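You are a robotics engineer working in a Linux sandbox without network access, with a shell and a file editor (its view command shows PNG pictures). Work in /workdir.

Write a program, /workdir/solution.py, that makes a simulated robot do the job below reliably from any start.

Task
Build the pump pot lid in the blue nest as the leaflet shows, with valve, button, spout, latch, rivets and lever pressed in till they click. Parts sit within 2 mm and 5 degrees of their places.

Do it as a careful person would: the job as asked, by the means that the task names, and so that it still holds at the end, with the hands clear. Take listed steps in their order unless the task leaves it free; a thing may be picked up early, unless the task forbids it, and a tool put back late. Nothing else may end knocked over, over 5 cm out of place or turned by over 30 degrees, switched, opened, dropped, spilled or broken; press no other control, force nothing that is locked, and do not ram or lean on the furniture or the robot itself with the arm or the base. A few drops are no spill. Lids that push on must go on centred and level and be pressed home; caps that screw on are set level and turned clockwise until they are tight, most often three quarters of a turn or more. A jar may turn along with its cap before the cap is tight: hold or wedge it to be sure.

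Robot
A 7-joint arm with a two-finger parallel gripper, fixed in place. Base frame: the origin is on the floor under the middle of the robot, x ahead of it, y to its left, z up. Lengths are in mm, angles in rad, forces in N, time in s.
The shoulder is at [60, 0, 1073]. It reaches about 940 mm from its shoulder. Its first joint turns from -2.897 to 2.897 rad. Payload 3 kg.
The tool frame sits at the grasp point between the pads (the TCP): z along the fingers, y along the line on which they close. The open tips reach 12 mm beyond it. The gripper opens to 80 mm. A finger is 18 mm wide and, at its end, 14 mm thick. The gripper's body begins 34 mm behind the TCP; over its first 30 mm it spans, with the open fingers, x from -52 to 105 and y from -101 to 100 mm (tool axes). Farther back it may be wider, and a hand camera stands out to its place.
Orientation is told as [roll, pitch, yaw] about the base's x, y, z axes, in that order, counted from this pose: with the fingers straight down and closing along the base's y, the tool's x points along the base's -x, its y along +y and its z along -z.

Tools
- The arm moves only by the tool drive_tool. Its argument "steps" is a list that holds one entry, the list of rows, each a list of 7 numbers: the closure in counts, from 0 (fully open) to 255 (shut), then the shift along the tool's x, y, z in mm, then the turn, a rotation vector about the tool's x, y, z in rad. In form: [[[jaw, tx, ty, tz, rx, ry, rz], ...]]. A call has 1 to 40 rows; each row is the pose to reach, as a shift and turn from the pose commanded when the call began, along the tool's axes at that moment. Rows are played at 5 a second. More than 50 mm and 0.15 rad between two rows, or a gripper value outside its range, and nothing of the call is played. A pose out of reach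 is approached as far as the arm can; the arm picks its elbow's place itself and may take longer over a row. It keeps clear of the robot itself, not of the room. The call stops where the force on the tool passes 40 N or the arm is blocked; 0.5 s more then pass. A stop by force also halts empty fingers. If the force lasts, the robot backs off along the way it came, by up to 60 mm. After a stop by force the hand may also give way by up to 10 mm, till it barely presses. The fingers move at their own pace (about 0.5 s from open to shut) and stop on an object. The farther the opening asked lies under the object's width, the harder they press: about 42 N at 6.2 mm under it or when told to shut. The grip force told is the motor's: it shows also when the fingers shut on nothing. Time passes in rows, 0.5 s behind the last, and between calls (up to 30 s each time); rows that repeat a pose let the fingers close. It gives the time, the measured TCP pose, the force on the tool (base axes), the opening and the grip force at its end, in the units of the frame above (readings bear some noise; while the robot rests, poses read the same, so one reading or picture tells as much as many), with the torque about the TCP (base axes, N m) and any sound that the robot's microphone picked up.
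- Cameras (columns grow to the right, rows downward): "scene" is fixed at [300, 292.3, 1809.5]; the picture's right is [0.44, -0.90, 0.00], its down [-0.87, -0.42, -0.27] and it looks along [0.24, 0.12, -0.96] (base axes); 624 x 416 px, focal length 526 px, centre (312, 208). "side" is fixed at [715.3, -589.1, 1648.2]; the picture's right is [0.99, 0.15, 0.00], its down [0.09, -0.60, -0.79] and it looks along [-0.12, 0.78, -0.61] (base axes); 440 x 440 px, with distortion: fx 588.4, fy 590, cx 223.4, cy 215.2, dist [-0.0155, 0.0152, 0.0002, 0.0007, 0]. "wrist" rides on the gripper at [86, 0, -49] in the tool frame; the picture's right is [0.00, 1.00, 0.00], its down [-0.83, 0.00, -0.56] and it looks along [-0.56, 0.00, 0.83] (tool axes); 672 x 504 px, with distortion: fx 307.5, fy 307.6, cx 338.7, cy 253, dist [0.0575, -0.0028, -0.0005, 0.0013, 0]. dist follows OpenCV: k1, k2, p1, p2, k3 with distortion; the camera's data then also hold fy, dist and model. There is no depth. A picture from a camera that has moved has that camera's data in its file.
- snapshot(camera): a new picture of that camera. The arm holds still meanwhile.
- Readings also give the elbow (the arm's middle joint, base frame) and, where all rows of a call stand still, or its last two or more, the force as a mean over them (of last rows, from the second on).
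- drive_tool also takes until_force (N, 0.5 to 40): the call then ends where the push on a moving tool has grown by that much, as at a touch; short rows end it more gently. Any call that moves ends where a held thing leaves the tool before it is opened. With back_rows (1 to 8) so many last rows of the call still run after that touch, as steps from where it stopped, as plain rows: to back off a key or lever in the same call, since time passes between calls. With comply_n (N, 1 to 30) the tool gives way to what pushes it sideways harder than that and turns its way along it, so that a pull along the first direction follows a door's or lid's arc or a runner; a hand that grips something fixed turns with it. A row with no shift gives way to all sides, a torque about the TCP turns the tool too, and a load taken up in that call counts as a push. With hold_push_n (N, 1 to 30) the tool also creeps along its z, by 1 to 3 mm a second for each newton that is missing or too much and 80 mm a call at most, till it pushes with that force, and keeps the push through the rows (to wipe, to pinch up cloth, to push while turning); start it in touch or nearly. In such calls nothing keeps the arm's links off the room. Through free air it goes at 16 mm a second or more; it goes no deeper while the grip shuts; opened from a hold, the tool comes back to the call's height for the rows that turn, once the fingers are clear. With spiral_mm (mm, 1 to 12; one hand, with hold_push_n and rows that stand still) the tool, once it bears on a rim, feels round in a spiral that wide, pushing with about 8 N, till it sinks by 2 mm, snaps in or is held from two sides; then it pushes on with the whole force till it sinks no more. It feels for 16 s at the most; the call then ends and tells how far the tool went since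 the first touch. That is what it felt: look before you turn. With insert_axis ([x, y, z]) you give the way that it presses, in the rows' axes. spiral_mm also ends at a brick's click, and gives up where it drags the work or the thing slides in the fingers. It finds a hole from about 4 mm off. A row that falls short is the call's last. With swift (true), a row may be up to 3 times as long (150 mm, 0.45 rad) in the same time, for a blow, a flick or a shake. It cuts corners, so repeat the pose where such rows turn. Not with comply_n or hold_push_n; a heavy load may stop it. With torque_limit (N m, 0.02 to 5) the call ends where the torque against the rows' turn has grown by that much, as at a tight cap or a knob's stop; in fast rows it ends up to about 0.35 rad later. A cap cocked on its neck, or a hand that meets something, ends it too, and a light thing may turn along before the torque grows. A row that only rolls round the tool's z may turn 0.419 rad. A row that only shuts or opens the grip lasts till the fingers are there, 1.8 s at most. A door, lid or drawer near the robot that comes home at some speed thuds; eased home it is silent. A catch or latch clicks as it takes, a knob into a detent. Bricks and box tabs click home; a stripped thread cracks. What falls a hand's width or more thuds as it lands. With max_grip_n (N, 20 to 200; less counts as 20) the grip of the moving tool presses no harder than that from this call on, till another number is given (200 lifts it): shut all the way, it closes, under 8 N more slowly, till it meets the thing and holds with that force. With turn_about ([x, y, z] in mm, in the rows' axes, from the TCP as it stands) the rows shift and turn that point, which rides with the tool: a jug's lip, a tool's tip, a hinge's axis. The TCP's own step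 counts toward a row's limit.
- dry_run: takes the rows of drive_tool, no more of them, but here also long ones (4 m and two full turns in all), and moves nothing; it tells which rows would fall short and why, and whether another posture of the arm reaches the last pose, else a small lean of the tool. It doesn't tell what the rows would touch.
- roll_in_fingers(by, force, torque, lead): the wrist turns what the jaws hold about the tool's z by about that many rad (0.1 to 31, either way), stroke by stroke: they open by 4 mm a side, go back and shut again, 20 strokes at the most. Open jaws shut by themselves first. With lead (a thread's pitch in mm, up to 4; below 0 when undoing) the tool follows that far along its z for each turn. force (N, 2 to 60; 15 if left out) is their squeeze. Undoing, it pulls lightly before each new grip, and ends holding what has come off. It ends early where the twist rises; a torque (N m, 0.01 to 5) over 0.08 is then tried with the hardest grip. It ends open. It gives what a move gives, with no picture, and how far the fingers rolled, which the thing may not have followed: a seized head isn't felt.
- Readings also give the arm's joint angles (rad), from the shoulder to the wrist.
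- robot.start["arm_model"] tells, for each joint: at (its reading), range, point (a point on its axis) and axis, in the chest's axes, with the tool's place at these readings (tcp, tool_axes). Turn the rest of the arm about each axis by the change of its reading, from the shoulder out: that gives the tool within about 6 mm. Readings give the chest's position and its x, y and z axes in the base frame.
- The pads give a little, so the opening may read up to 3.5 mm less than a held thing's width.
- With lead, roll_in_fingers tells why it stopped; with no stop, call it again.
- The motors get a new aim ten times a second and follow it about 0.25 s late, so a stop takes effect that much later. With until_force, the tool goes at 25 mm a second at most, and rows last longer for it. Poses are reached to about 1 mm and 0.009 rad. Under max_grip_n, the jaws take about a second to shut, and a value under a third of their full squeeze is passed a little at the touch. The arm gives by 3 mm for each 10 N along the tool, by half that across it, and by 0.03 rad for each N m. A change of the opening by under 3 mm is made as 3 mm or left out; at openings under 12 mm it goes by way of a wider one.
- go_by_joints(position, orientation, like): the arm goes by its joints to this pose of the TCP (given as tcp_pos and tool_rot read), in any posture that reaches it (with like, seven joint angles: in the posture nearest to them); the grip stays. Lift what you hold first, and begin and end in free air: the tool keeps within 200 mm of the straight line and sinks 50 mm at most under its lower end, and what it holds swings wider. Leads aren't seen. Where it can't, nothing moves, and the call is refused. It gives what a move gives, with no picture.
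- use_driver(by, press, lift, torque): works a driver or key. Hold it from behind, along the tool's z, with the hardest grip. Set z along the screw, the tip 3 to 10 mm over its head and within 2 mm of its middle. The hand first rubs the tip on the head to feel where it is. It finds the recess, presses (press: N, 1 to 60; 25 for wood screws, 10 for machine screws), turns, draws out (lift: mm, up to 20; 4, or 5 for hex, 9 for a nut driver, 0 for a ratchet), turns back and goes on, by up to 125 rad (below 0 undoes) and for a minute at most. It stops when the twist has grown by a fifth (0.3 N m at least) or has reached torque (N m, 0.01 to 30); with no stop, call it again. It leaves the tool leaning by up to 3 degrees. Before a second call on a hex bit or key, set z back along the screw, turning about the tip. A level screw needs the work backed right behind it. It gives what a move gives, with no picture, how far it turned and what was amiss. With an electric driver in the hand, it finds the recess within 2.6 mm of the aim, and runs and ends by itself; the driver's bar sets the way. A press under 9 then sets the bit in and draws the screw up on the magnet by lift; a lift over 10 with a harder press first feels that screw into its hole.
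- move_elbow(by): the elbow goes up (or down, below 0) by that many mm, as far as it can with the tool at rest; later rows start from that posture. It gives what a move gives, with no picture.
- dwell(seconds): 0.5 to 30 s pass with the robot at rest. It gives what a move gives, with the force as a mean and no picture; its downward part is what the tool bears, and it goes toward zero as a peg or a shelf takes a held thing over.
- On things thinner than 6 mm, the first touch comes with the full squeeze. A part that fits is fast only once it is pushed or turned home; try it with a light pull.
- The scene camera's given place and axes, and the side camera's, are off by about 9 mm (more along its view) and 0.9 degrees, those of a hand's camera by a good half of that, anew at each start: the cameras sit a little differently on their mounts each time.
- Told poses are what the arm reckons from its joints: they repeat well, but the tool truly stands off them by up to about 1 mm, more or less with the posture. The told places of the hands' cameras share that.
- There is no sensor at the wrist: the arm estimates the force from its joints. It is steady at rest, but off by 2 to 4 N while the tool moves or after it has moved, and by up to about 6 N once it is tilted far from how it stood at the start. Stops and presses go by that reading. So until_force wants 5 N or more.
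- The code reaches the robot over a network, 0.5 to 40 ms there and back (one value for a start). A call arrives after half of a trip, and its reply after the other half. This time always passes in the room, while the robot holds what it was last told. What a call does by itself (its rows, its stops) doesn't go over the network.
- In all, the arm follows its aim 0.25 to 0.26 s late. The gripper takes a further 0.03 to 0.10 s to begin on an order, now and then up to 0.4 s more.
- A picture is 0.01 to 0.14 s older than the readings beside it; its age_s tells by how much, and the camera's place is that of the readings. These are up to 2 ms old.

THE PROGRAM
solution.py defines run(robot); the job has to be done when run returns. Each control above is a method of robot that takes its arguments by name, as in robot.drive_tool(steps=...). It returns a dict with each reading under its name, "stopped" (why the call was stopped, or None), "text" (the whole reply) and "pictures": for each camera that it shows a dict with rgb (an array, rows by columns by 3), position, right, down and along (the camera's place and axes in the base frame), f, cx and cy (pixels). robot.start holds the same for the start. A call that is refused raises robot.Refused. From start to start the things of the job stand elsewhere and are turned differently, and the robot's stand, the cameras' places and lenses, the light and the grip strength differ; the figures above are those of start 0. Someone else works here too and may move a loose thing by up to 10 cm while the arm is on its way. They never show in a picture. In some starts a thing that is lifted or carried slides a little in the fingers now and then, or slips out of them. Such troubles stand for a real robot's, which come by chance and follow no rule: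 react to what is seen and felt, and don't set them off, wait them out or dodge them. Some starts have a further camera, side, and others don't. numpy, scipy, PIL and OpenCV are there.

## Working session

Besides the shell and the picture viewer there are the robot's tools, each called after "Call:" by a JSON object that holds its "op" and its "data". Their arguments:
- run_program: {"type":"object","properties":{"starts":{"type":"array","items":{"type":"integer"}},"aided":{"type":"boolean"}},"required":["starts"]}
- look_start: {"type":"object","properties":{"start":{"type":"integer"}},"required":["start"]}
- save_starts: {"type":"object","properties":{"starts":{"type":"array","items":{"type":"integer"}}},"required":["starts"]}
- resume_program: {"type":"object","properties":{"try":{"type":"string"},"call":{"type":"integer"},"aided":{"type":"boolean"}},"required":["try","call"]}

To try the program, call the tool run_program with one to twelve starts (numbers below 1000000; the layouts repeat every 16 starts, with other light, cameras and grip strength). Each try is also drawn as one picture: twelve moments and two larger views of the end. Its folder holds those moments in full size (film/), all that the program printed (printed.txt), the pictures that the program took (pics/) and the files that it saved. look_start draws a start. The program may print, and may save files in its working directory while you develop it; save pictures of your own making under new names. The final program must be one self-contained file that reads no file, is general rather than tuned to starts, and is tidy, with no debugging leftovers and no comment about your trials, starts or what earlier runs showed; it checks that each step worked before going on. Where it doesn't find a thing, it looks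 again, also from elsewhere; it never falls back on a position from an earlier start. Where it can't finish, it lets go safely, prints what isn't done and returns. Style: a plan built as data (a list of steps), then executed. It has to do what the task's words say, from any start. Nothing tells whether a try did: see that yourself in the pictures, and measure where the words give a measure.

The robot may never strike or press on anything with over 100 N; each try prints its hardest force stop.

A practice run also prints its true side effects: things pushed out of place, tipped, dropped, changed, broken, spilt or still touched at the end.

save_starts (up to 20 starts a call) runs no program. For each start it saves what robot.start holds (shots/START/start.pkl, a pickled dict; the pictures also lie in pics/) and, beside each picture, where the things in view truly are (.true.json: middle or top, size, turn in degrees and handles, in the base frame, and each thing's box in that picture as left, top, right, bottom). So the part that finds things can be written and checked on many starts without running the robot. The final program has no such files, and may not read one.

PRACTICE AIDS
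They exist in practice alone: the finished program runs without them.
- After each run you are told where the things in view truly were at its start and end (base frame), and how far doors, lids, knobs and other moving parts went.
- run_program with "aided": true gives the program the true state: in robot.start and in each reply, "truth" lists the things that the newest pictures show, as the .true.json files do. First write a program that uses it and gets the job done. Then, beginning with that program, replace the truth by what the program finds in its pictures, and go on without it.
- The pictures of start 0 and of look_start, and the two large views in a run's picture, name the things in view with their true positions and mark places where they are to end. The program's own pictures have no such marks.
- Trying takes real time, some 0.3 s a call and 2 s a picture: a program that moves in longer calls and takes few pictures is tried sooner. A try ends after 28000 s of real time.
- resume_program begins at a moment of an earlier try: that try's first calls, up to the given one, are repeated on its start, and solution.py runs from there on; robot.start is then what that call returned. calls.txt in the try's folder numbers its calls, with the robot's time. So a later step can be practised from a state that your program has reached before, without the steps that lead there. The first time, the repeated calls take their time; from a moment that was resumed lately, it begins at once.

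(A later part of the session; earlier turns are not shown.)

```bash
cd /workdir/dev; cat p50_arm.py p60_bench.py
```

```text
# ---------------------------------------------------------------------------
# The arm
# ---------------------------------------------------------------------------

FINGERS_DOWN = np.diag([-1.0, 1.0, -1.0, 1.0])
FULL_OPENING = 80.0
TIP = 12.0
GIVE = 0.4


LOG = []  #dbg
KNOWN = ("t", "tcp_pos", "tool_rot", "wrist_force", "wrist_torque", "gripper_width", "gripper_force", "joint angles", "elbow", "joints allow a turn about the tool's z of", "chest position", "chest axes", "mean force", "stops so far")  #dbg
class Trouble(Exception):
    """A step did not go as it should."""


def tool_pose(place, yaw, lean=0.0):
    """Fingers down at this yaw; a lean above 0 lifts the side of the camera."""
    return level(*place, yaw) @ turn(Y * lean) @ FINGERS_DOWN


@functools.cache
def finger_shape(opening):
    shape = Shape(blur=0.7)
    for half, inner, outer, z0, z1 in ((9, 0, 14, -6, TIP), (9.5, 7, 21, -14, -6), (10.5, 12, 27, -24, -14),
                                       (10.5, 2, 27, -38, -24)):
        for side in (-1, 1):
            shape.box(-half, half, *sorted((side * (opening / 2 + inner), side * (opening / 2 + outer))), z0, z1)
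    return shape


@functools.cache
def finger_points(opening):
    """Points on the fingers: close together at the tips, wider apart behind them."""
    shape = finger_shape(opening)
    return np.vstack(list(shape.skins(3.6))[:2] + list(shape.skins(7.0))[2:])


def make_hand_body():
    shape = Shape().box(-22, 22, -101, 101, -50, -35).box(-32, 32, -102, 102, -100, -50)
    shape.box(-52, -22, -24, 24, -85, -44).box(74, 97, -22, 22, -76, -44).box(32, 105, -22, 22, -90, -62)
    return shape.tube(46, -165, -100).box(30, 85, -75, 75, -160, -108).tube(62, -280, -165)


HAND_BODY = make_hand_body().skin(8.0)


class Kinematics:
    """The arm's joints, to foresee whether a pose is in easy reach and where the wrist then is."""

    def __init__(self, start):
        model = start["arm_model"]
        chest = pose(np.array(start["chest axes"], float).T, start["chest position"])
        self.home = np.array(model["at"])
        self.low, self.high = np.array(model["range"]).T
        self.points = apply(chest, model["point"])
        self.axes = unit(np.array(model["axis"]) @ chest[:3, :3].T)
        self.tool = chest @ pose(Rotation.from_matrix(np.array(model["tool_axes"]).T).as_matrix(), model["tcp"])
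        self.shoulder = self.points[0]

    def forward(self, joints):
        chain, points, axes = np.eye(4), [], []
        for point, axis, angle in zip(self.points, self.axes, joints - self.home):
            points.append(chain[:3, :3] @ point + chain[:3, 3])
            axes.append(chain[:3, :3] @ axis)
            rotation = cv2.Rodrigues(axis * angle)[0]
            chain = chain @ pose(rotation, point - rotation @ point)
        return chain @ self.tool, np.array(points), np.array(axes)

    def split(self, tool):
        """The tool's swing away from straight down, and its yaw within the turn that the wrist allows."""
        swing = align(-Z, tool[:3, 2])
        yaw = bearing(-(swing[:3, :3].T @ tool[:3, 0]))
        middle = bearing(tool[:3, 3] - self.shoulder) + math.pi / 4
        return rotvec(swing), middle + wrap(yaw - middle)

    def posture(self, tool):
        """How far the nearest joint is from its limit with the elbow up (rad), and the wrist's middle."""
        heading = bearing(tool[:3, 3] - self.shoulder)
        joints = np.array([heading, 0.4, 0.0, 2.0, 0.0, 0.8, heading - self.split(tool)[1]])
        for _ in range(25):
            reached, points, axes = self.forward(joints)
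            error = np.r_[(tool[:3, 3] - reached[:3, 3]) / 300, cv2.Rodrigues(tool[:3, :3] @ reached[:3, :3].T)[0][:, 0]]
            if norm(error) < 0.003:
                elbow_bend = joints[3] - 0.55
                return min(np.minimum(joints - self.low, self.high - joints).min(), elbow_bend), points[5]
            free = [0, 1, 3, 4, 5, 6]
            slopes = np.c_[np.cross(axes, reached[:3, 3] - points) / 300, axes].T[:, free]
            step = np.linalg.solve(slopes.T @ slopes + 0.002 * np.eye(6), slopes.T @ error)
            joints[free] += step * min(1.0, 0.5 / norm(step))
        return -1.0, tool[:3, 3]


class Arm:
    """Moves the tool. Every call starts from the measured pose, so small errors don't add up."""

    def __init__(self, robot):
        self.robot = robot
        self.model = Kinematics(robot.start)
        self.jaw = self.counts(robot.start["gripper_width"])
        self.bias = np.zeros(3)
        self.clicks = 0
        self._read(robot.start)

    @staticmethod
    def counts(opening):
        return float(np.clip(round(255 * (1 - opening / FULL_OPENING)), 0, 255))

    def _read(self, reply):
        self.told = pose(Rotation.from_euler("xyz", reply["tool_rot"]).as_matrix(), reply["tcp_pos"]) @ FINGERS_DOWN
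        self.force = np.array(reply["wrist_force"], float)
        self.opening = float(reply["gripper_width"])
        self.stopped = bool(reply["stopped"])
        self.fell_short = "out of reach" in reply["text"]
        self.clicks += any(line.startswith("heard") and ("snap" in line or "click" in line)
                           for line in reply["text"].splitlines())
        self.reply = reply  #dbg
        LOG.append((reply["t"], np.round(self.at[:3, 3], 1), reply["wrist_force"], self.opening, [l.replace("the force on the tool changed by as much as was asked; the commanded pose now lies on the row's line, as far along as the tool got", "touch") for l in reply["text"].splitlines() if l.split(":")[0] not in KNOWN]))  #dbg

    @property
    def at(self):
        """The tool's pose as the hand's camera tells it."""
        return shift(self.bias) @ self.told

    @property
    def yaw(self):
        return self.model.split(self.at)[1]

    def rows(self, poses):
        local = [inverse(self.at) @ goal for goal in poses]
        return [[[self.jaw, *map(float, step[:3, 3]), *map(float, rotvec(step))] for step in local]]

    def play(self, poses, **options):
        self._read(self.robot.drive_tool(steps=self.rows(poses), **options))

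    def between(self, a, b, step=45.0, angle=0.13):
        """Poses on the straight way from a to b, the wrist turning the way that its range allows."""
        (swing_a, yaw_a), (swing_b, yaw_b) = self.model.split(a), self.model.split(b)
        turned = math.hypot(yaw_b - yaw_a, norm(swing_b - swing_a)) * 1.1
        count = int(max(1, math.ceil(norm(b[:3, 3] - a[:3, 3]) / step), math.ceil(turned / angle)))
        return [shift(a[:3, 3] + share * (b[:3, 3] - a[:3, 3])) @ turn(swing_a + share * (swing_b - swing_a))
                @ tool_pose((0, 0, 0), yaw_a + share * (yaw_b - yaw_a)) for share in np.arange(1, count + 1) / count]

    def route(self, goals, step=45.0):
        poses = [self.at]
        for goal in goals:
            poses += self.between(poses[-1], goal, step)
        return poses[1:]

    def move(self, *goals, step=45.0, opening=None, **options):
        """Goes through the goals; True unless it was stopped or fell short."""
        if opening is not None:
            self.jaw = self.counts(opening)
        poses = self.route(goals, step)
        while poses:
            count, turned, last = 0, 0.0, self.at
            while count < min(len(poses), 40) and turned < 2.8:
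                turned += norm(rotvec(inverse(last) @ poses[count]))
                last, count = poses[count], count + 1
            self.play(poses[:count], **options)
            if self.stopped or self.fell_short:
                return False
            poses = poses[count:] and self.between(self.at, poses[count], step) + poses[count + 1:]
        return True

    def rest(self):
        self.play([self.at])

    def press(self, forces):
        """Pushes straight down with each of the forces in turn until something clicks, then eases off."""
        clicks, start, idle, pushed = self.clicks, self.at[2, 3], self.force[2], 0.0
        for force in forces:
            step = float(np.clip(GIVE * (force + idle - self.force[2]), 1.0, 8.0))
            pushed += step
            if not self.move(shift(0, 0, -step) @ self.at, step=3.0):
                return self.clicks > clicks
            (self.clicks > clicks or force == forces[-1]) and say("   pushing", pushed, start - self.at[2, 3], self.force, LOG[-1][-1])  #dbg
            if self.clicks > clicks:
                break
        self.move(shift(0, 0, pushed - (start - self.at[2, 3])) @ self.at)
        return self.clicks > clicks

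    def feel_in(self, radius):
        """Presses lightly downward and feels round for the hole."""
        self.play([self.at] * 2, hold_push_n=8, spiral_mm=radius, insert_axis=[float(-k) for k in self.at[2, :3]])

    def set_jaws(self, opening, **options):
        self.jaw = self.counts(opening)
        self.play([self.at], **options)


# ---------------------------------------------------------------------------
# What is known of the bench, and finding things on it
# ---------------------------------------------------------------------------

WORK_AREA = ((-560, 560), (-280, 360))
CELL = 2.5
REACH = 900
NEST_ROOM = 160
LEAFLET_FOOT = 180
SEARCH_ORDER = (COVER, HOUSING, BELLOWS, BUTTON, LATCH, LEVER, VALVE, SPRING, SPOUT, RIVET)
SURE, LIKELY = 0.68, 0.4
BOLD = ("red", "yellow", "green")


class Thing:
    """A part at a place, with the pictures that show it there."""

    def __init__(self, part, where, views=(), score=1.0):
        self.part, self.pose, self.views, self.score = part, where, list(views), score

    @property
    def middle(self):
        return apply(self.pose, self.part.middle)

    @property
    def skin(self):
        return apply(self.pose, self.part.skin)

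    def distance(self, points):
        return self.part.shape.distance(apply(inverse(self.pose), points))


def disc(radius):
    return cv2.getStructuringElement(cv2.MORPH_ELLIPSE, (2 * int(radius / CELL) + 1,) * 2)


def peaks(image, apart, least, count):
    image, found = image.copy(), []
    while len(found) < count and image.max() > least:
        row, column = np.unravel_index(image.argmax(), image.shape)
        found.append((row, column))
        cv2.circle(image, (int(column), int(row)), int(apart), 0.0, -1)
    return found


class Bench:
    """The fixtures (jig and rack) and the parts, in the base frame."""

    def __init__(self, jig, shoulder):
        self.jig, self.rack = Thing(JIG, jig), None
        self.fixtures, self.parts = [self.jig], []
        self.shoulder = shoulder
        xs, ys = np.meshgrid(*(np.arange(low, high, CELL) for low, high in WORK_AREA))
        self.flat = np.stack([xs, ys, 0 * xs], -1)
        self.lay_grid()
        self.area = self.distance < REACH
        self.room = np.zeros(xs.shape, np.float32)
        self.foreign = np.clip(1.5 * (ys - LEAFLET_FOOT), 55, 300).astype(np.float32)

    def lay_grid(self):
        self.top = self.jig.pose[2, 3]
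        self.grid = apply(self.jig.pose, self.flat)
        self.distance = np.linalg.norm((self.grid - self.shoulder)[..., :2], axis=-1)

    @property
    def things(self):
        return self.fixtures + self.parts

    def solids(self, *but):
        return [(thing.part.shape, thing.pose) for thing in self.things if thing not in but]

    def height(self, points):
        """The height of the bench, the jig or the rack under each point."""
        tops = [thing.part.shape.height(apply(inverse(thing.pose), points)) for thing in self.fixtures]
        return np.max([np.where(top > 0, top + thing.pose[2, 3], self.top) for top, thing in zip(tops, self.fixtures)], 0)

    def cells(self, points):
        local = apply(inverse(self.jig.pose), points)
        return tuple(np.clip((local[..., axis] - WORK_AREA[axis][0]) / CELL, 0, size - 1).astype(int)
                     for axis, size in zip((1, 0), self.area.shape))

    def plan_of(self, views, colour, lift, others):
        """For each view, how much of this colour it shows over each cell, and how well it sees the cell."""
        surface = self.grid + Z * np.asarray(lift)[..., None]
        shares, weights = [], []
        for view in views:
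            pixels = view.project(surface)
            steepness = (unit(view.eye - surface)[..., 2]).astype(np.float32)
            shares.append(view.sample(pixels, colour_share(view.rgb, colour)))
            weights.append(view.sample(pixels, view.uncovered(others)) * view.within(pixels, 2) * steepness ** 3)
        return np.array(shares), np.array(weights)

    def chart(self, views):
        """Notes where the bench is bare, and how high the things that are no part of the job may be."""
        shares, weights = self.plan_of(views, "bench", 0.0, self.solids())
        bare = cv2.medianBlur(((shares > 0.5) & (weights > 0.05)).any(0).astype(np.uint8), 5)
        unseen = (weights < 0.05).all(0)
        for thing in self.things:
            spot = cv2.fillConvexPoly(0 * bare, cv2.convexHull(np.array(self.cells(thing.skin)[::-1], np.int32).T), 1)
            bare |= cv2.dilate(spot, disc(8)) | cv2.dilate(spot, disc(90)) & unseen
        _, labels = cv2.connectedComponents(cv2.morphologyEx(bare, cv2.MORPH_OPEN, disc(5)))
        row, column = self.cells(self.jig.middle)
        bare = cv2.morphologyEx((labels == labels[row, column]).astype(np.uint8), cv2.MORPH_CLOSE, disc(5))
        depth = cv2.distanceTransform(1 - bare, cv2.DIST_L2, 5) * CELL
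        wide = cv2.dilate(cv2.erode(bare, disc(25), borderValue=0), disc(25))
        beyond = cv2.distanceTransform((depth < 70).astype(np.uint8), cv2.DIST_L2, 5) * CELL < 80
        self.area = ~beyond & (cv2.fillConvexPoly(0 * bare, cv2.convexHull(cv2.findNonZero(wide)), 1) > 0) & (self.distance < REACH)
        self.room = cv2.distanceTransform(np.pad(bare, 1), cv2.DIST_L2, 5)[1:-1, 1:-1] * CELL
        over_bench = cv2.dilate(cv2.erode(wide, disc(25)), np.ones((2 * len(bare) - 1, 1)), anchor=(0, 2 * len(bare) - 2))
        self.foreign = np.where((bare == 0) & (over_bench > 0), np.minimum(15 + 1.6 * depth, 300), 0).astype(np.float32)

    def good_views(self, views, part, place, others, count):
        """The views that show this place best."""
        ring = place + np.vstack([circle_points(0.5 * part.radius, 0, 6), np.zeros(3)])
        merits = [view.open_to(ring, view.in_the_way(others, place, part.radius)).mean() ** 3 * unit(view.eye - place)[2] / norm(view.eye - place)
                  for view in views]
        return [views[k] for k in np.argsort(merits)[::-1][:count] if merits[k] > 1e-4]

    def gap(self, part, where):
        """How far the part is off the nearest top; below 0 if it is sunk into one."""
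        skin = apply(where, part.skin)
        if part.peg and where[2, 2] > 0.95:
            skin = skin[part.skin[:, 2] >= -part.proud]
        return float(np.min([skin[:, 2] - self.top, *(thing.distance(skin) for thing in self.fixtures)]))

    def settle(self, views, part, guess, others):
        """The guess fitted to the views: resting flat if that suits them, else leaning."""
        def judged(where, factor):
            score = agreement(views, part, where, others) * factor * (1 - 0.5 * ramp(abs(self.gap(part, where)), 2.0, 5.0))
            if score > 0.3 and apply(where, part.skin)[:, 2].min() < self.top + 3 and self.gap(part, where) > -2:
                score *= ramp(bench_around(views, part, where, others), 0.0, 0.45)
            return Thing(part, where, views, score)

        flat = judged(fit(views, part, guess, (5, 5, 0.4, 0.01, 0.01, 0.2), others, (4, 3, 2)), 1.0)
        on_fixture = (self.height(apply(guess, part.skin)) > self.top + 5).any()
        if len(views) < 2 or not on_fixture or flat.score < 0.25:
            return flat
        leaning = judged(fit(views, part, guess, (5, 5, 5, 0.3, 0.3, 0.3), others, (6, 4, 3, 2, 2)), 0.94)
        return max(flat, leaning, key=lambda thing: thing.score)

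    def polish(self, thing):
        """The thing fitted anew from all round its pose, as edges side by side can be mistaken for each other."""
        where, _ = best_fit(thing.views, thing.part, thing.pose, circle_points(1.6, 0, 4), (2, 2, 0.15, 0.003, 0.003, 0.1),
                            self.solids(thing))
        return Thing(thing.part, where, thing.views, thing.score)

    def examine(self, views, part, place, radius, others):
        """The best way in which the part could lie, stand or lean near this place."""
        floor = np.r_[place[:2], self.height(place)]
        views = self.good_views(views, part, floor + Z * apply(part.rests[0], part.middle)[2], others, 3)
        rounds = [part.resting_poses(floor)]
        if norm((place - self.jig.pose[:3, 3])[:2]) < 20 and part.radius < 25:
            middle = np.r_[floor[:2], self.top + 19]
            rounds.append([shift(middle) @ turn(polar(0.45, angle)) @ shift(-apply(flat, part.middle)) @ flat
                           for flat in rounds[0] for angle in np.arange(6) * math.tau / 6])
        sockets = [self.rack.pose @ socket for socket in part.sockets if self.rack]
        found = [self.settle(views, part, socket, others) for socket in sockets if norm((socket[:3, 3] - place)[:2]) < 25]
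        for guesses in rounds if views else ():
            matches = match(views[0], part, guesses, radius, others, 3 + len(guesses) // 200)
            found += [self.settle(views, part, guess, others) for merit, guess in matches
                      if merit > max(0.1, 0.7 * matches[0][0])]
        return max(found, key=lambda thing: thing.score, default=None)

    def likely_places(self, views, part):
        """Places over the bare bench that show the part's colour; a bold colour counts on the fixtures too."""
        colour = part.paint[0][0]
        bold = colour in BOLD
        others = self.solids(*self.fixtures) if bold else self.solids()
        lift = apply(part.rests[0], part.middle)[2] + (self.height(self.grid) - self.top if bold else 0.0)
        shares, weights = self.plan_of(views, colour, lift, others)
        amount = ((shares * weights).sum(0) / (weights.sum(0) + 0.05) * self.area).astype(np.float32)
        size = part.radius / CELL
        blobs = cv2.GaussianBlur(amount, (0, 0), 0.5 * size) - 0.8 * cv2.GaussianBlur(amount, (0, 0), 1.2 * size)
        return [self.grid[cell] for cell in peaks(blobs * self.area, 1.2 * size, 0.012, 12)]

    def fixture_places(self, views, part):
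        """Places on the jig and the rack with edges that they don't have of their own."""
        relief = self.height(self.grid) - self.top
        surface = self.grid + Z * (relief + 4)[..., None]
        busy, seen = np.zeros((2, *self.area.shape), np.float32)
        for view in views:
            mask = view.uncovered(self.solids(*self.fixtures))
            for thing in self.fixtures:
                for pixel in view.project(apply(thing.pose, thing.part.shape.contour(
                        apply(inverse(thing.pose), view.eye))[:, :3])):
                    cv2.circle(mask, (int(pixel[0]), int(pixel[1])), 4, 0.0, -1)
            pixels = view.project(surface)
            weight = view.sample(pixels, mask) * view.within(pixels) * unit(view.eye - surface)[..., 2] ** 4
            busy += weight * view.sample(pixels, edge_maps(view.tone).max(0))
            seen += weight
        near = cv2.dilate((relief > 5).astype(np.uint8), disc(4))
        busy = cv2.GaussianBlur(busy / (seen + 0.3) * near, (0, 0), 0.35 * part.radius / CELL)
        return [self.grid[cell] for cell in peaks(busy * near, part.radius / CELL, 0.02, 24)]

    def socket_places(self, _, part):
        return [apply(self.rack.pose, socket[:3, 3]) for socket in part.sockets if self.rack]

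    def overlaps(self, thing):
        return any((other.distance(thing.skin) < -1.5).mean() > 0.05 or norm(other.middle - thing.middle) < 8
                   for other in self.parts)

    def find(self, views, part):
        """The likeliest sight of this part that no known thing accounts for, or None."""
        best = None
        pale = part.paint[0][0] not in BOLD and part.radius < 40
        for places_of in (self.likely_places, self.socket_places, self.fixture_places)[:3 if pale else 1]:
            for place in places_of(views, part):
                thing = self.examine(views, part, place, 0.5 * part.radius + 5, self.solids())
                if thing is not None and thing.score > (best.score if best else LIKELY) and not self.overlaps(thing):
                    best = thing
                    if best.score >= SURE:
                        return best
        return best
```

```bash
cd /workdir/dev; cat p70_plan.py p80_scout.py
```

```text
# ---------------------------------------------------------------------------
# Choosing how to hold a part and where to set it down
# ---------------------------------------------------------------------------

JAW_GAP = 3.2
EASY = 2.0
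PAD_SPOTS = np.array([(x, 0.0, z) for x in np.arange(-9, 9.1, 1.5) for z in np.arange(-4, 14.1, 1.0)])


def patch(a, b, c=None):
    """Points on the line from a to b, or on the rectangle that c adds to it."""
    points = line_points(a, b, 6 if c is not None else 12)
    return points if c is None else np.vstack([points + step for step in line_points(a, c, 5) - a])


def across(diameter, z0, z1):
    return Y, diameter, patch((0, 0, z0), (0, 0, z1)), 0.0


def wall(degrees):
    out = polar(1, math.radians(degrees))
    return out, 3.0, patch(50.3 * out + 44 * Z, 50.3 * out + 57 * Z), 0.0


# For each part: the closing direction, the width, where the pads may bear (halfway between them), and a surcharge.
GRIPS = {
    HOUSING: [wall(0), wall(120), wall(240)],
    VALVE: [across(18, 1, 11)],
    SPRING: [across(33, 16, 31)],
    BELLOWS: [across(56, 26, 39)],
    BUTTON: [across(50, 4, 18)],
    COVER: [(polar(1, angle), 58.8, patch(14 * Z, 28 * Z), 0.0) for angle in np.arange(8) * math.pi / 8],
    RIVET: [across(13, 0.5, 8.2), (Z, 24.2, patch((-1.5, -1.5, -2), (1.5, -1.5, -2), (-1.5, 1.5, -2)), 0.8)],
    LEVER: [(Y, 29.7, patch((0, -7.35, 1.5), (0, -7.35, 10)), 0.0), (X, 15, patch((0, 0, 1), (0, 0, 12)), 0.3)],
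    LATCH: [(X, 24, patch((0, 0, 2.5), (0, 9, 2.5), (0, 0, 10.5)), 0.0),
            (Y, 13.7, patch((-8, 4.4, 2.5), (8, 4.4, 2.5), (-8, 4.4, 10.5)), 0.2),
            (X, 19.8, patch((0, -2, -24), (0, -2, -12), (0, 2, -24)), 0.8),
            (Z, 40, patch((-8, -1, -6.8), (8, -1, -6.8), (-8, 2.5, -6.8)), 0.9)],
    SPOUT: [(X, 22, patch((0, -1, 1), (0, 16, 1), (0, -1, 11)), 0.0),
            (Y, 33, patch((-5, 7.5, 1), (5, 7.5, 1), (-5, 7.5, 11)), 0.1),
            *((Z, 12, patch((5.5 * side, 1, 6), (5.5 * side, 15, 6), (10.5 * side, 1, 6)), 0.7) for side in (-1, 1))],
}


class Hold:
    """One direction of the fingers on a part, with the spots of the pads that may bear on it."""

    def __init__(self, closing, approach, width, bearing_points, surcharge):
        centre = bearing_points.mean(0)
        self.tool = pose(np.array([np.cross(closing, approach), closing, approach]).T, centre)
        self.width, self.opening = width, max(width + 2 * JAW_GAP, 14.0)
        on_pad = apply(inverse(self.tool), bearing_points)[None] + PAD_SPOTS[:, None]
        cover = (ramp(np.abs(on_pad[..., 0]), 9.0, 6.0) * ramp(np.abs(on_pad[..., 2] - 3.0), 8.8, 6.0)).mean(1)
        enough = cover > 0.33
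        self.spots = PAD_SPOTS[enough]
        self.costs = surcharge + 2.0 * (1 - cover[enough]) ** 2 + 0.002 * ((self.spots - 3 * Z) ** 2).sum(1)


@functools.cache
def holds_of(part):
    holds = []
    for closing, *details in GRIPS[part]:
        first = -Z if abs(closing[2]) < 0.5 else X
        for angle in np.radians(np.arange(0, 360, 5)):
            holds += [Hold(side * closing, apply(turn(closing * angle), first), *details) for side in (-1, 1)]
    return [hold for hold in holds if len(hold.spots)]


def alike(part, where):
    """The poses that look the same as this one; a round part that lies gets its y level."""
    if not part.round:
        return [where]
    if abs(where[2, 2]) > 0.8:
        return [where @ turn(Z * angle) for angle in np.arange(18) * math.tau / 18]
    return [where @ turn(Z * bearing(-where[2, :2]))]


class Terrain:
    """Heights of everything on the bench, at 1 mm, widened by margins for the fingers and for the hand."""

    def __init__(self, bench, things):
        self.to_map = shift(-WORK_AREA[0][0], -WORK_AREA[1][0]) @ inverse(bench.jig.pose)
        heights = cv2.resize(bench.foreign, None, fx=CELL, fy=CELL)
        self.columns, self.rows = heights.shape[::-1]
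        for thing in things:
            points = apply(self.to_map @ thing.pose, thing.part.crust)
            np.maximum.at(heights.reshape(-1), self.cells(points), points[:, 2].astype(np.float32))
        self.tight, self.easy, self.wide = (cv2.dilate(heights, disc(margin * CELL)).ravel() for margin in (1, 3, 7))

    def cells(self, points):
        return (np.clip(points[..., 1], 0, self.rows - 1).astype(int) * self.columns
                + np.clip(points[..., 0], 0, self.columns - 1).astype(int))

    def clearance(self, heights, tool, points, spots=np.zeros((1, 3))):
        """How high the tool's points stay over the heights, with the tool set back by each of the spots."""
        frame = self.to_map @ tool
        points = apply(frame, points)[None] - (spots @ frame[:3, :3].T)[:, None]
        return (points[..., 2] - heights[self.cells(points)]).min(1)

    def hand_clearance(self, tool, opening):
        return min(self.clearance(self.wide, tool, points)[0] for points in (HAND_BODY, finger_points(opening)))


class Berth:
    """A place for a part. Over entry mm its peg is still out of the hole; it may be let go up to slack mm short."""

    def __init__(self, where, base=None, entry=0.0, slack=0.0):
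        self.pose, self.base, self.entry, self.slack = where, base, entry, slack


@dataclasses.dataclass
class Move:
    cost: float
    hold: Hold
    tool: np.ndarray
    source: np.ndarray
    berth: Berth
    target: np.ndarray
    short: float


class Planner:
    """Plans the next move of one thing."""

    def __init__(self, bench, arm, thing):
        self.bench, self.arm, self.thing, self.part = bench, arm, thing, thing.part
        self.terrain = Terrain(bench, [other for other in bench.things if other is not thing])
        self.memory = {}

    def end_costs(self, hold, where, slack):
        """For each spot of the hold, what it costs to have the part in the fingers there, and how short it stays."""
        key = (hold, where.tobytes(), slack)
        if key not in self.memory:
            self.memory[key] = self._end_costs(hold, where @ hold.tool, slack)
        return self.memory[key]

    def _end_costs(self, hold, tool, slack):
        terrain, never = self.terrain, (np.full(len(hold.spots), np.inf), np.zeros(len(hold.spots)))
        fingers = np.vstack([finger_points(hold.opening), finger_points(hold.width)])
        tips = terrain.clearance(terrain.tight, tool, fingers, hold.spots)
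        usual = hold.spots[np.argmin(hold.costs + 10 * (tips + slack < 1.0))]
        hand = (terrain.clearance(terrain.wide, tool, HAND_BODY, usual[None]) - (hold.spots - usual) @ tool[2, :3])
        short = np.clip(np.maximum(1.8 - tips, 8.0 - hand), 0.0, slack)
        free = (tips + short >= 1.0) & (hand + short >= 4.0)
        if not free.any():
            return never
        margin, wrist = self.arm.model.posture(tool)
        if margin < 0.1 or terrain.clearance(terrain.wide, shift(wrist), circle_points(50, -55))[0] < 10:
            return never
        margin = min(margin, self.arm.model.posture(shift(0, 0, 120) @ tool)[0] + 0.05)
        roomy = terrain.clearance(terrain.easy, tool, fingers, hold.spots) + short >= 0.5
        costs = (0.06 * short + 0.5 * ~roomy + 0.4 * ramp(tips + short, 1.8, 1.0) + 0.5 * ramp(hand + short, 12.0, 4.0)
                 + 1.5 * ramp(margin, 0.5, 0.1) ** 2 + 0.03 * abs(self.arm.model.split(tool)[1] - self.arm.yaw))
        return np.where(free & (margin >= 0.1), costs, np.inf), short

    def own_room(self, hold, where):
        """Which spots let the open fingers come down on the part without meeting it."""
        tool = where @ hold.tool
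        points = apply(inverse(tool), apply(where, self.part.skin))
        rises = np.array([0, 5, 10, 16, 24])[:, None, None] * tool[2, :3]
        points = (points[None] - rises).reshape(-1, 3)
        points = points[(np.abs(points[:, 1]) > hold.opening / 2 - 1.2) & (np.abs(points[:, 0]) < 22)]
        deep = apply(inverse(tool), apply(where, self.part.skin))[:, 2].min() + hold.spots[:, 2] > -30
        if len(points) == 0:
            return deep
        moved = (points[None] + hold.spots[:, None]).reshape(-1, 3)
        return deep & (finger_shape(hold.opening).distance(moved).reshape(len(hold.spots), -1).min(1) > 1.0)

    def move_between(self, source, berths):
        """The best single move from the source pose to one of the berths, or None."""
        sources = [(None, where) for where in alike(self.part, source)]
        targets = [(berth, where) for berth in berths for where in alike(self.part, berth.pose)]
        options = []
        for hold in holds_of(self.part):
            ends = [[(berth, where) for berth, where in poses
                     if where[2, :3] @ hold.tool[:3, 2] < -0.42 and abs(where[2, :3] @ hold.tool[:3, 1]) < 0.55]
                    for poses in (sources, targets)]
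            if all(ends):
                leans = [min(1 + where[2, :3] @ hold.tool[:3, 2] + 2 * (where[2, :3] @ hold.tool[:3, 1]) ** 2
                             for _, where in end) for end in ends]
                options.append((3.0 * sum(leans), hold, *ends))
        best = None
        for lean_cost, hold, starts, stops in sorted(options, key=lambda option: option[0] + option[1].costs.min()):
            if best is not None and lean_cost + hold.costs.min() > best.cost - 0.1:
                break
            taking = np.array([self.end_costs(hold, where, 0.0)[0] for _, where in starts])
            if np.isinf(taking).all():
                continue
            giving, short = np.array([self.end_costs(hold, where, berth.slack) for berth, where in stops]).swapaxes(0, 1)
            total = lean_cost + hold.costs + taking.min(0) + giving.min(0)
            if np.isfinite(total).any():
                total[~self.own_room(hold, starts[0][1])] = np.inf
            spot = total.argmin()
            if total[spot] < (np.inf if best is None else best.cost):
                start, stop = taking[:, spot].argmin(), giving[:, spot].argmin()
                best = Move(total[spot], hold, hold.tool @ shift(-hold.spots[spot]), starts[start][1], *stops[stop],
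                            short[stop, spot])
        return best

    def free_places(self):
        """Bare places on the bench, away from the jig, the handiest first."""
        bench = self.bench
        heights = cv2.resize(self.terrain.tight.reshape(self.terrain.rows, -1), bench.room.shape[::-1])
        room = np.minimum(bench.room, cv2.distanceTransform((heights < 2).astype(np.uint8), cv2.DIST_L2, 5) * CELL)
        from_nest = np.linalg.norm(bench.grid - bench.jig.pose[:3, 3], axis=-1)
        merit = (np.minimum(room - self.part.radius, 70) - 0.25 * np.abs(bench.distance - 560)
                 - 0.03 * np.linalg.norm(bench.grid - self.thing.middle, axis=-1) + 200)
        merit[(room < self.part.radius + 22) | (from_nest < NEST_ROOM + 10) | (bench.distance > 760)] = 0
        return [bench.grid[cell] for cell in peaks(merit, 70 / CELL, 0, 4)]

    def move_aside(self, goals):
        """A move to a bare place from which one of the goals can be reached."""
        best, least = None, np.inf
        rests = sorted(self.part.rests, key=lambda rest: -rest[2, :3] @ self.thing.pose[2, :3])
        for place, rest in itertools.product(self.free_places(), rests):
            yaws = [0.0] if self.part.round and abs(rest[2, 2]) > 0.9 else np.arange(12) * math.tau / 12
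            for where in (level(*place, yaw) @ rest for yaw in yaws):
                move = self.move_between(self.thing.pose, [Berth(where, slack=1.0)])
                onward = move and move.cost < least and self.move_between(where, goals)
                if onward and move.cost + onward.cost < least:
                    best, least = move, move.cost + onward.cost
            if best is not None:
                break
        return best

    def best_move(self, seats, sockets):
        """Straight to a seat if that is easy; else by way of the rack or of a bare place."""
        direct = self.move_between(self.thing.pose, seats)
        if direct is not None and direct.cost < EASY:
            return direct
        return self.move_between(self.thing.pose, sockets) or direct or self.move_aside(seats + sockets)


# ---------------------------------------------------------------------------
# Going about over the bench and looking at it
# ---------------------------------------------------------------------------

CAMERA = shift(86, 0, -49) @ turn(Y * -math.radians(34)) @ turn(Z * math.pi / 2)
BENCH_HEIGHT = 750.0
HEADROOM = 20.0

# Place in the jig's frame, distance, the tool's yaw from the arm's heading, and its lean.
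NEST_VIEWS = [((0, -20, 15), 230, yaw, lean) for yaw, lean in ((-1.5, 0.55), (0.0, 0.0), (1.5, 0.0), (3.0, 0.6))]
BENCH_VIEWS = [((-200, -10, 0), 340, 3.0, 0.6), ((220, -10, 0), 340, 3.0, 0.6),
               ((250, -40, 0), 340, 0.0, 0.5), ((-280, -20, 0), 340, 0.0, 0.5)]


def find_jig(view):
    """The jig's pose from a fixed camera's picture, or None."""
    blue = cv2.GaussianBlur(colour_share(view.rgb, "blue"), (0, 0), 1) > 0.5
    _, _, sizes, centres = cv2.connectedComponentsWithStats(blue.astype(np.uint8))
    best, most = None, 0.6
    for size, place in zip(sizes[1:, 4], view.on_level(centres, BENCH_HEIGHT + NEST_TOP)[1:]):
        if 1500 < size * (norm(place - view.eye) / view.focal[0]) ** 2 < 9000:
            guesses = [level(*place[:2], BENCH_HEIGHT, yaw) for yaw in np.arange(72) * math.tau / 72]
            for _, guess in match(view, JIG, guesses, 20, keep=2):
                where = fit([view], JIG, guess, (20, 20, 1, 0.002, 0.002, 0.2), reaches=(3, 2, 2))
                score = agreement([view], JIG, where)
                if score > most:
                    best, most = level(*where[:3, 3], bearing(where[:3, 0])), score
    return best


SHOTS = [0]  #dbg
def say(*a):  #dbg
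    print(*[(("[" + " ".join(f"{k:.1f}" if abs(k) > .15 else f"{k:.2f}".replace("0.", ".") for k in x) + "]") if isinstance(x, np.ndarray) else f"{x:.2f}" if isinstance(x, float) else x) for x in a], file=open("say.txt", "a"))  #dbg
def keep(view, tag, items):  #dbg
    pickle.dump(dict(picture=view.picture, pose=view.pose, tool=view.tool, opening=view.opening, items=[(p.name, w) for p, w in items]), open(f"v{view.number:03d}{tag}.pkl", "wb"))  #dbg
import pickle  #dbg
np.set_printoptions(suppress=True, linewidth=200)  #dbg
class Scout:
    """Moves the hand through free air and keeps the knowledge of the bench up to date."""

    def __init__(self, robot):
        self.robot, self.arm = robot, Arm(robot)
        self.mount, self.bench, self.views = np.eye(4), None, []
        self.load, self.held = None, None

    def snap(self):
        self.arm.rest()
        reply = self.robot.snapshot(camera="wrist")
        picture = reply["pictures"]["wrist"]
        self.truth = reply.get("truth", [])  #dbg
        view = View(picture, self.mount)
        view.tool = view.told @ inverse(CAMERA)
        view.fingers = [(finger_shape(round(self.arm.opening)), view.tool)]
        self.arm.bias = view.tool[:3, 3] - self.arm.told[:3, 3]
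        view.picture, view.opening, view.number = picture, self.arm.opening, SHOTS[0]; SHOTS[0] += 1  #dbg
        return view

    def travel(self, goal, opening=None):
        """Goes up, across and down to the goal, as low as the things on the way allow."""
        arm, terrain = self.arm, Terrain(self.bench, self.bench.things)
        outline = [HAND_BODY, finger_points(round(arm.opening)), finger_points(round(opening or arm.opening))]
        if self.load is not None:
            outline.append(apply(self.held, self.load.skin))
        height = max(where[2, 3] + HEADROOM - terrain.clearance(terrain.wide, where, np.vstack(outline))[0]
                     for where in [arm.at, *arm.between(arm.at, goal, 12.0, 0.08)])
        up, over = (shift(0, 0, max(0.0, height - where[2, 3])) @ where for where in (arm.at, goal))
        if up[2, 3] > arm.at[2, 3] + 3:
            arm.move(up)
        if not arm.move(over, opening=opening) or over[2, 3] > goal[2, 3] and not arm.move(goal, until_force=12):
            raise Trouble("the hand was held up on its way")

    def viewpoint(self, place, distance, yaw, lean):
        """A tool pose near this yaw and lean from which the camera has the place in its middle."""
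        terrain = Terrain(self.bench, self.bench.things)
        heading = bearing(place - self.arm.model.shoulder)
        choices = itertools.product(heading + np.arange(-1.8, 3.4, 0.3), (0.6, 0.45, 0.3, 0.15, 0.0, -0.15), (0, 25, 50, 90))
        for choice in sorted(choices, key=lambda c: abs(c[0] - yaw) + 3 * abs(c[1] - lean) + c[2] / 40):
            tool = tool_pose((0, 0, 0), *choice[:2])
            tool = shift(place - apply(tool @ CAMERA, Z * (distance + choice[2]))) @ tool
            if terrain.hand_clearance(tool, round(self.arm.opening)) > HEADROOM and self.arm.model.posture(tool)[0] > 0.25:
                return tool
        raise Trouble("there is no place to look from")

    def look(self, place, distance, lean, yaw=None, opening=None):
        self.travel(self.viewpoint(place, distance, self.arm.yaw if yaw is None else yaw, lean), opening)
        return self.snap()

    def tour(self, stations):
        views = []
        for spot, distance, yaw, lean in stations:
            place = apply(self.bench.jig.pose, spot)
            views.append(self.look(place, distance, lean, bearing(place - self.arm.model.shoulder) + yaw, FULL_OPENING))
        return views

    def locate_jig(self):
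        """Finds the jig with the fixed camera, swinging the arm aside if it is in the way."""
        picture, home = self.robot.start["pictures"]["scene"], self.arm.at
        for swing in (-0.7, 0.7, None):
            jig = find_jig(View(picture))
            if jig is not None:
                self.bench = Bench(jig, self.arm.model.shoulder)
                return
            if swing is not None:
                self.arm.move(shift(self.arm.model.shoulder) @ turn(Z * swing) @ shift(-self.arm.model.shoulder) @ home)
                picture = self.robot.snapshot(camera="scene")["pictures"]["scene"]
        raise Trouble("the jig isn't to be seen")

    def refine_mount(self, views, reaches):
        """Fits the camera's mount and the fixtures' places together."""
        fixtures = self.bench.fixtures

        def unpack(state):
            poses = [nudge(thing.pose, np.r_[x, y, state[6], 0, 0, yaw])
                     for thing, (x, y, yaw) in zip(fixtures, state[7:].reshape(-1, 3))]
            return self.mount @ nudge(np.eye(4), state[:6]), poses

        def sights(state):
            mount, poses = unpack(state)
            return [(view, view.told @ mount, thing.part.shape, where, view.fingers)
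                    for view in views for thing, where in zip(fixtures, poses)]

        self.mount, poses = unpack(adjust(sights, [6, 6, 6, 0.01, 0.01, 0.01, 10] + [10, 10, 0.05] * len(fixtures), reaches))
        for thing, where in zip(fixtures, poses):
            thing.pose = where
        for view in views:
            view.pose = view.told @ self.mount
        self.bench.lay_grid()

    def calibrate(self):
        """Learns how the camera truly sits on the hand, from pictures of the jig taken all round it."""
        views, jig = self.tour(NEST_VIEWS), self.bench.jig
        slopes, places = [np.c_[np.zeros((3, 3)), 0.1 * np.eye(3)]], [np.zeros(3)]
        for view in views:
            for _, guess in match(view, JIG, [jig.pose], 35, keep=1):
                seen = fit([view], JIG, guess, (10, 10, 10, 0.01, 0.01, 0.05), reaches=(6, 4, 2, 2))
                slopes.append(np.c_[np.eye(3), -view.told[:3, :3]])
                places.append(seen[:3, 3])
        if len(places) < 4:
            raise Trouble("the jig isn't where the fixed camera showed it")
        solution = np.linalg.lstsq(np.vstack(slopes), np.concatenate(places), rcond=None)[0]
        self.mount, jig.pose = shift(solution[3:]), level(*solution[:3], bearing(seen[:3, 0]))
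        self.refine_mount(views, (5, 3, 2))
        if agreement(views, JIG, jig.pose) < LIKELY:
            raise Trouble("the pictures of the jig don't agree")
        self.views = views

    def survey(self, parts):
        """Finds the rack and these parts."""
        bench = self.bench
        self.views += self.tour(BENCH_VIEWS)
        bench.chart(self.views)
        bench.rack = rack = bench.find(self.views, RACK)
        if rack is not None:
            rack.pose = level(*rack.pose[:2, 3], bench.top, bearing(rack.pose[:3, 0]))
            bench.fixtures.append(rack)
            self.views.append(self.look(rack.middle, 200, 0.3))
        self.refine_mount(self.views, (4, 3, 2, 2))
        for part in sorted(parts, key=SEARCH_ORDER.index):
            thing = bench.find(self.views, part)
            if thing is not None:
                bench.parts.append(thing)
        bench.chart(self.views)
        for view in self.views: keep(view, "survey", [])  #dbg
        self.dump("survey")  #dbg
        say("mount", self.mount[:3, 3], "top", bench.top, " ".join(f"{t.part.name[:3]}{t.score:.2f}" for t in bench.things))  #dbg

    def dump(self, tag):  #dbg
        b = self.bench  #dbg
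        pickle.dump(dict(jig=b.jig.pose, room=b.room, foreign=b.foreign, area=b.area, mount=self.mount, at=self.arm.at, start={k: v for k, v in self.robot.start.items() if k != "pictures"}, fixtures=[(t.part.name, t.pose) for t in b.fixtures], parts=[(t.part.name, t.pose) for t in b.parts]), open(f"state_{tag}.pkl", "wb"))  #dbg
    def err(self, part, where):  #dbg
        m = apply(where, part.middle)  #dbg
        return min((m - t["centre"] for t in self.truth if t["name"].endswith(part.name)), key=norm, default=np.zeros(0)).round(1)  #dbg
    def inspect(self, thing):
        """The thing as two close pictures show it, there or near by; None if they don't."""
        bench, part = self.bench, thing.part
        for _ in range(2):
            views = [self.look(thing.middle, 150 + part.radius, lean) for lean in (0.6, 0.0)]
            seen = [bench.settle(views, part, thing.pose, bench.solids())]
            if seen[-1].score < SURE:
                seen.append(bench.examine(views, part, thing.middle, 0.5 * part.radius + 5, bench.solids()))
            if seen[-1] is None or seen[-1].score < SURE:
                seen.append(bench.find(views, part))
            best = bench.polish(max(filter(None, seen), key=lambda thing: thing.score))
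            say("inspect", part.name, views[0].number, [t and round(float(t.score), 2) for t in seen], difference(best.pose, thing.pose)[:3], "err", self.err(part, best.pose))  #dbg
            for view in views: keep(view, "inspect", [(part, best.pose)])  #dbg
            if best.score < LIKELY + 0.08:
                return None
            if norm(best.middle - thing.middle) < 40:
                break
            thing = best
        return best

    def search(self, part, near):
        """Looks for the part round a place, and then all over the bench."""
        bench = self.bench
        for stations in ([(apply(inverse(bench.jig.pose), near), 300, yaw, 0.45) for yaw in (0.0, 1.5)], BENCH_VIEWS, NEST_VIEWS):
            views = self.tour(stations)
            thing = bench.find(views, part)
            for view in views: keep(view, "search", [])  #dbg
            say("search", part.name, thing and thing.score)  #dbg
            thing = thing and self.inspect(thing)
            if thing is not None:
                return thing
        raise Trouble(f"the {part.name} isn't to be found")

    def locate(self, part, last):
        """The part, measured afresh; last is how it was last seen, if at all."""
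        if last is not None:
            self.bench.parts.remove(last)
        thing = last and self.inspect(last) or self.search(part, (last or self.bench.jig).middle)
        self.bench.parts.append(thing)
        return thing
```

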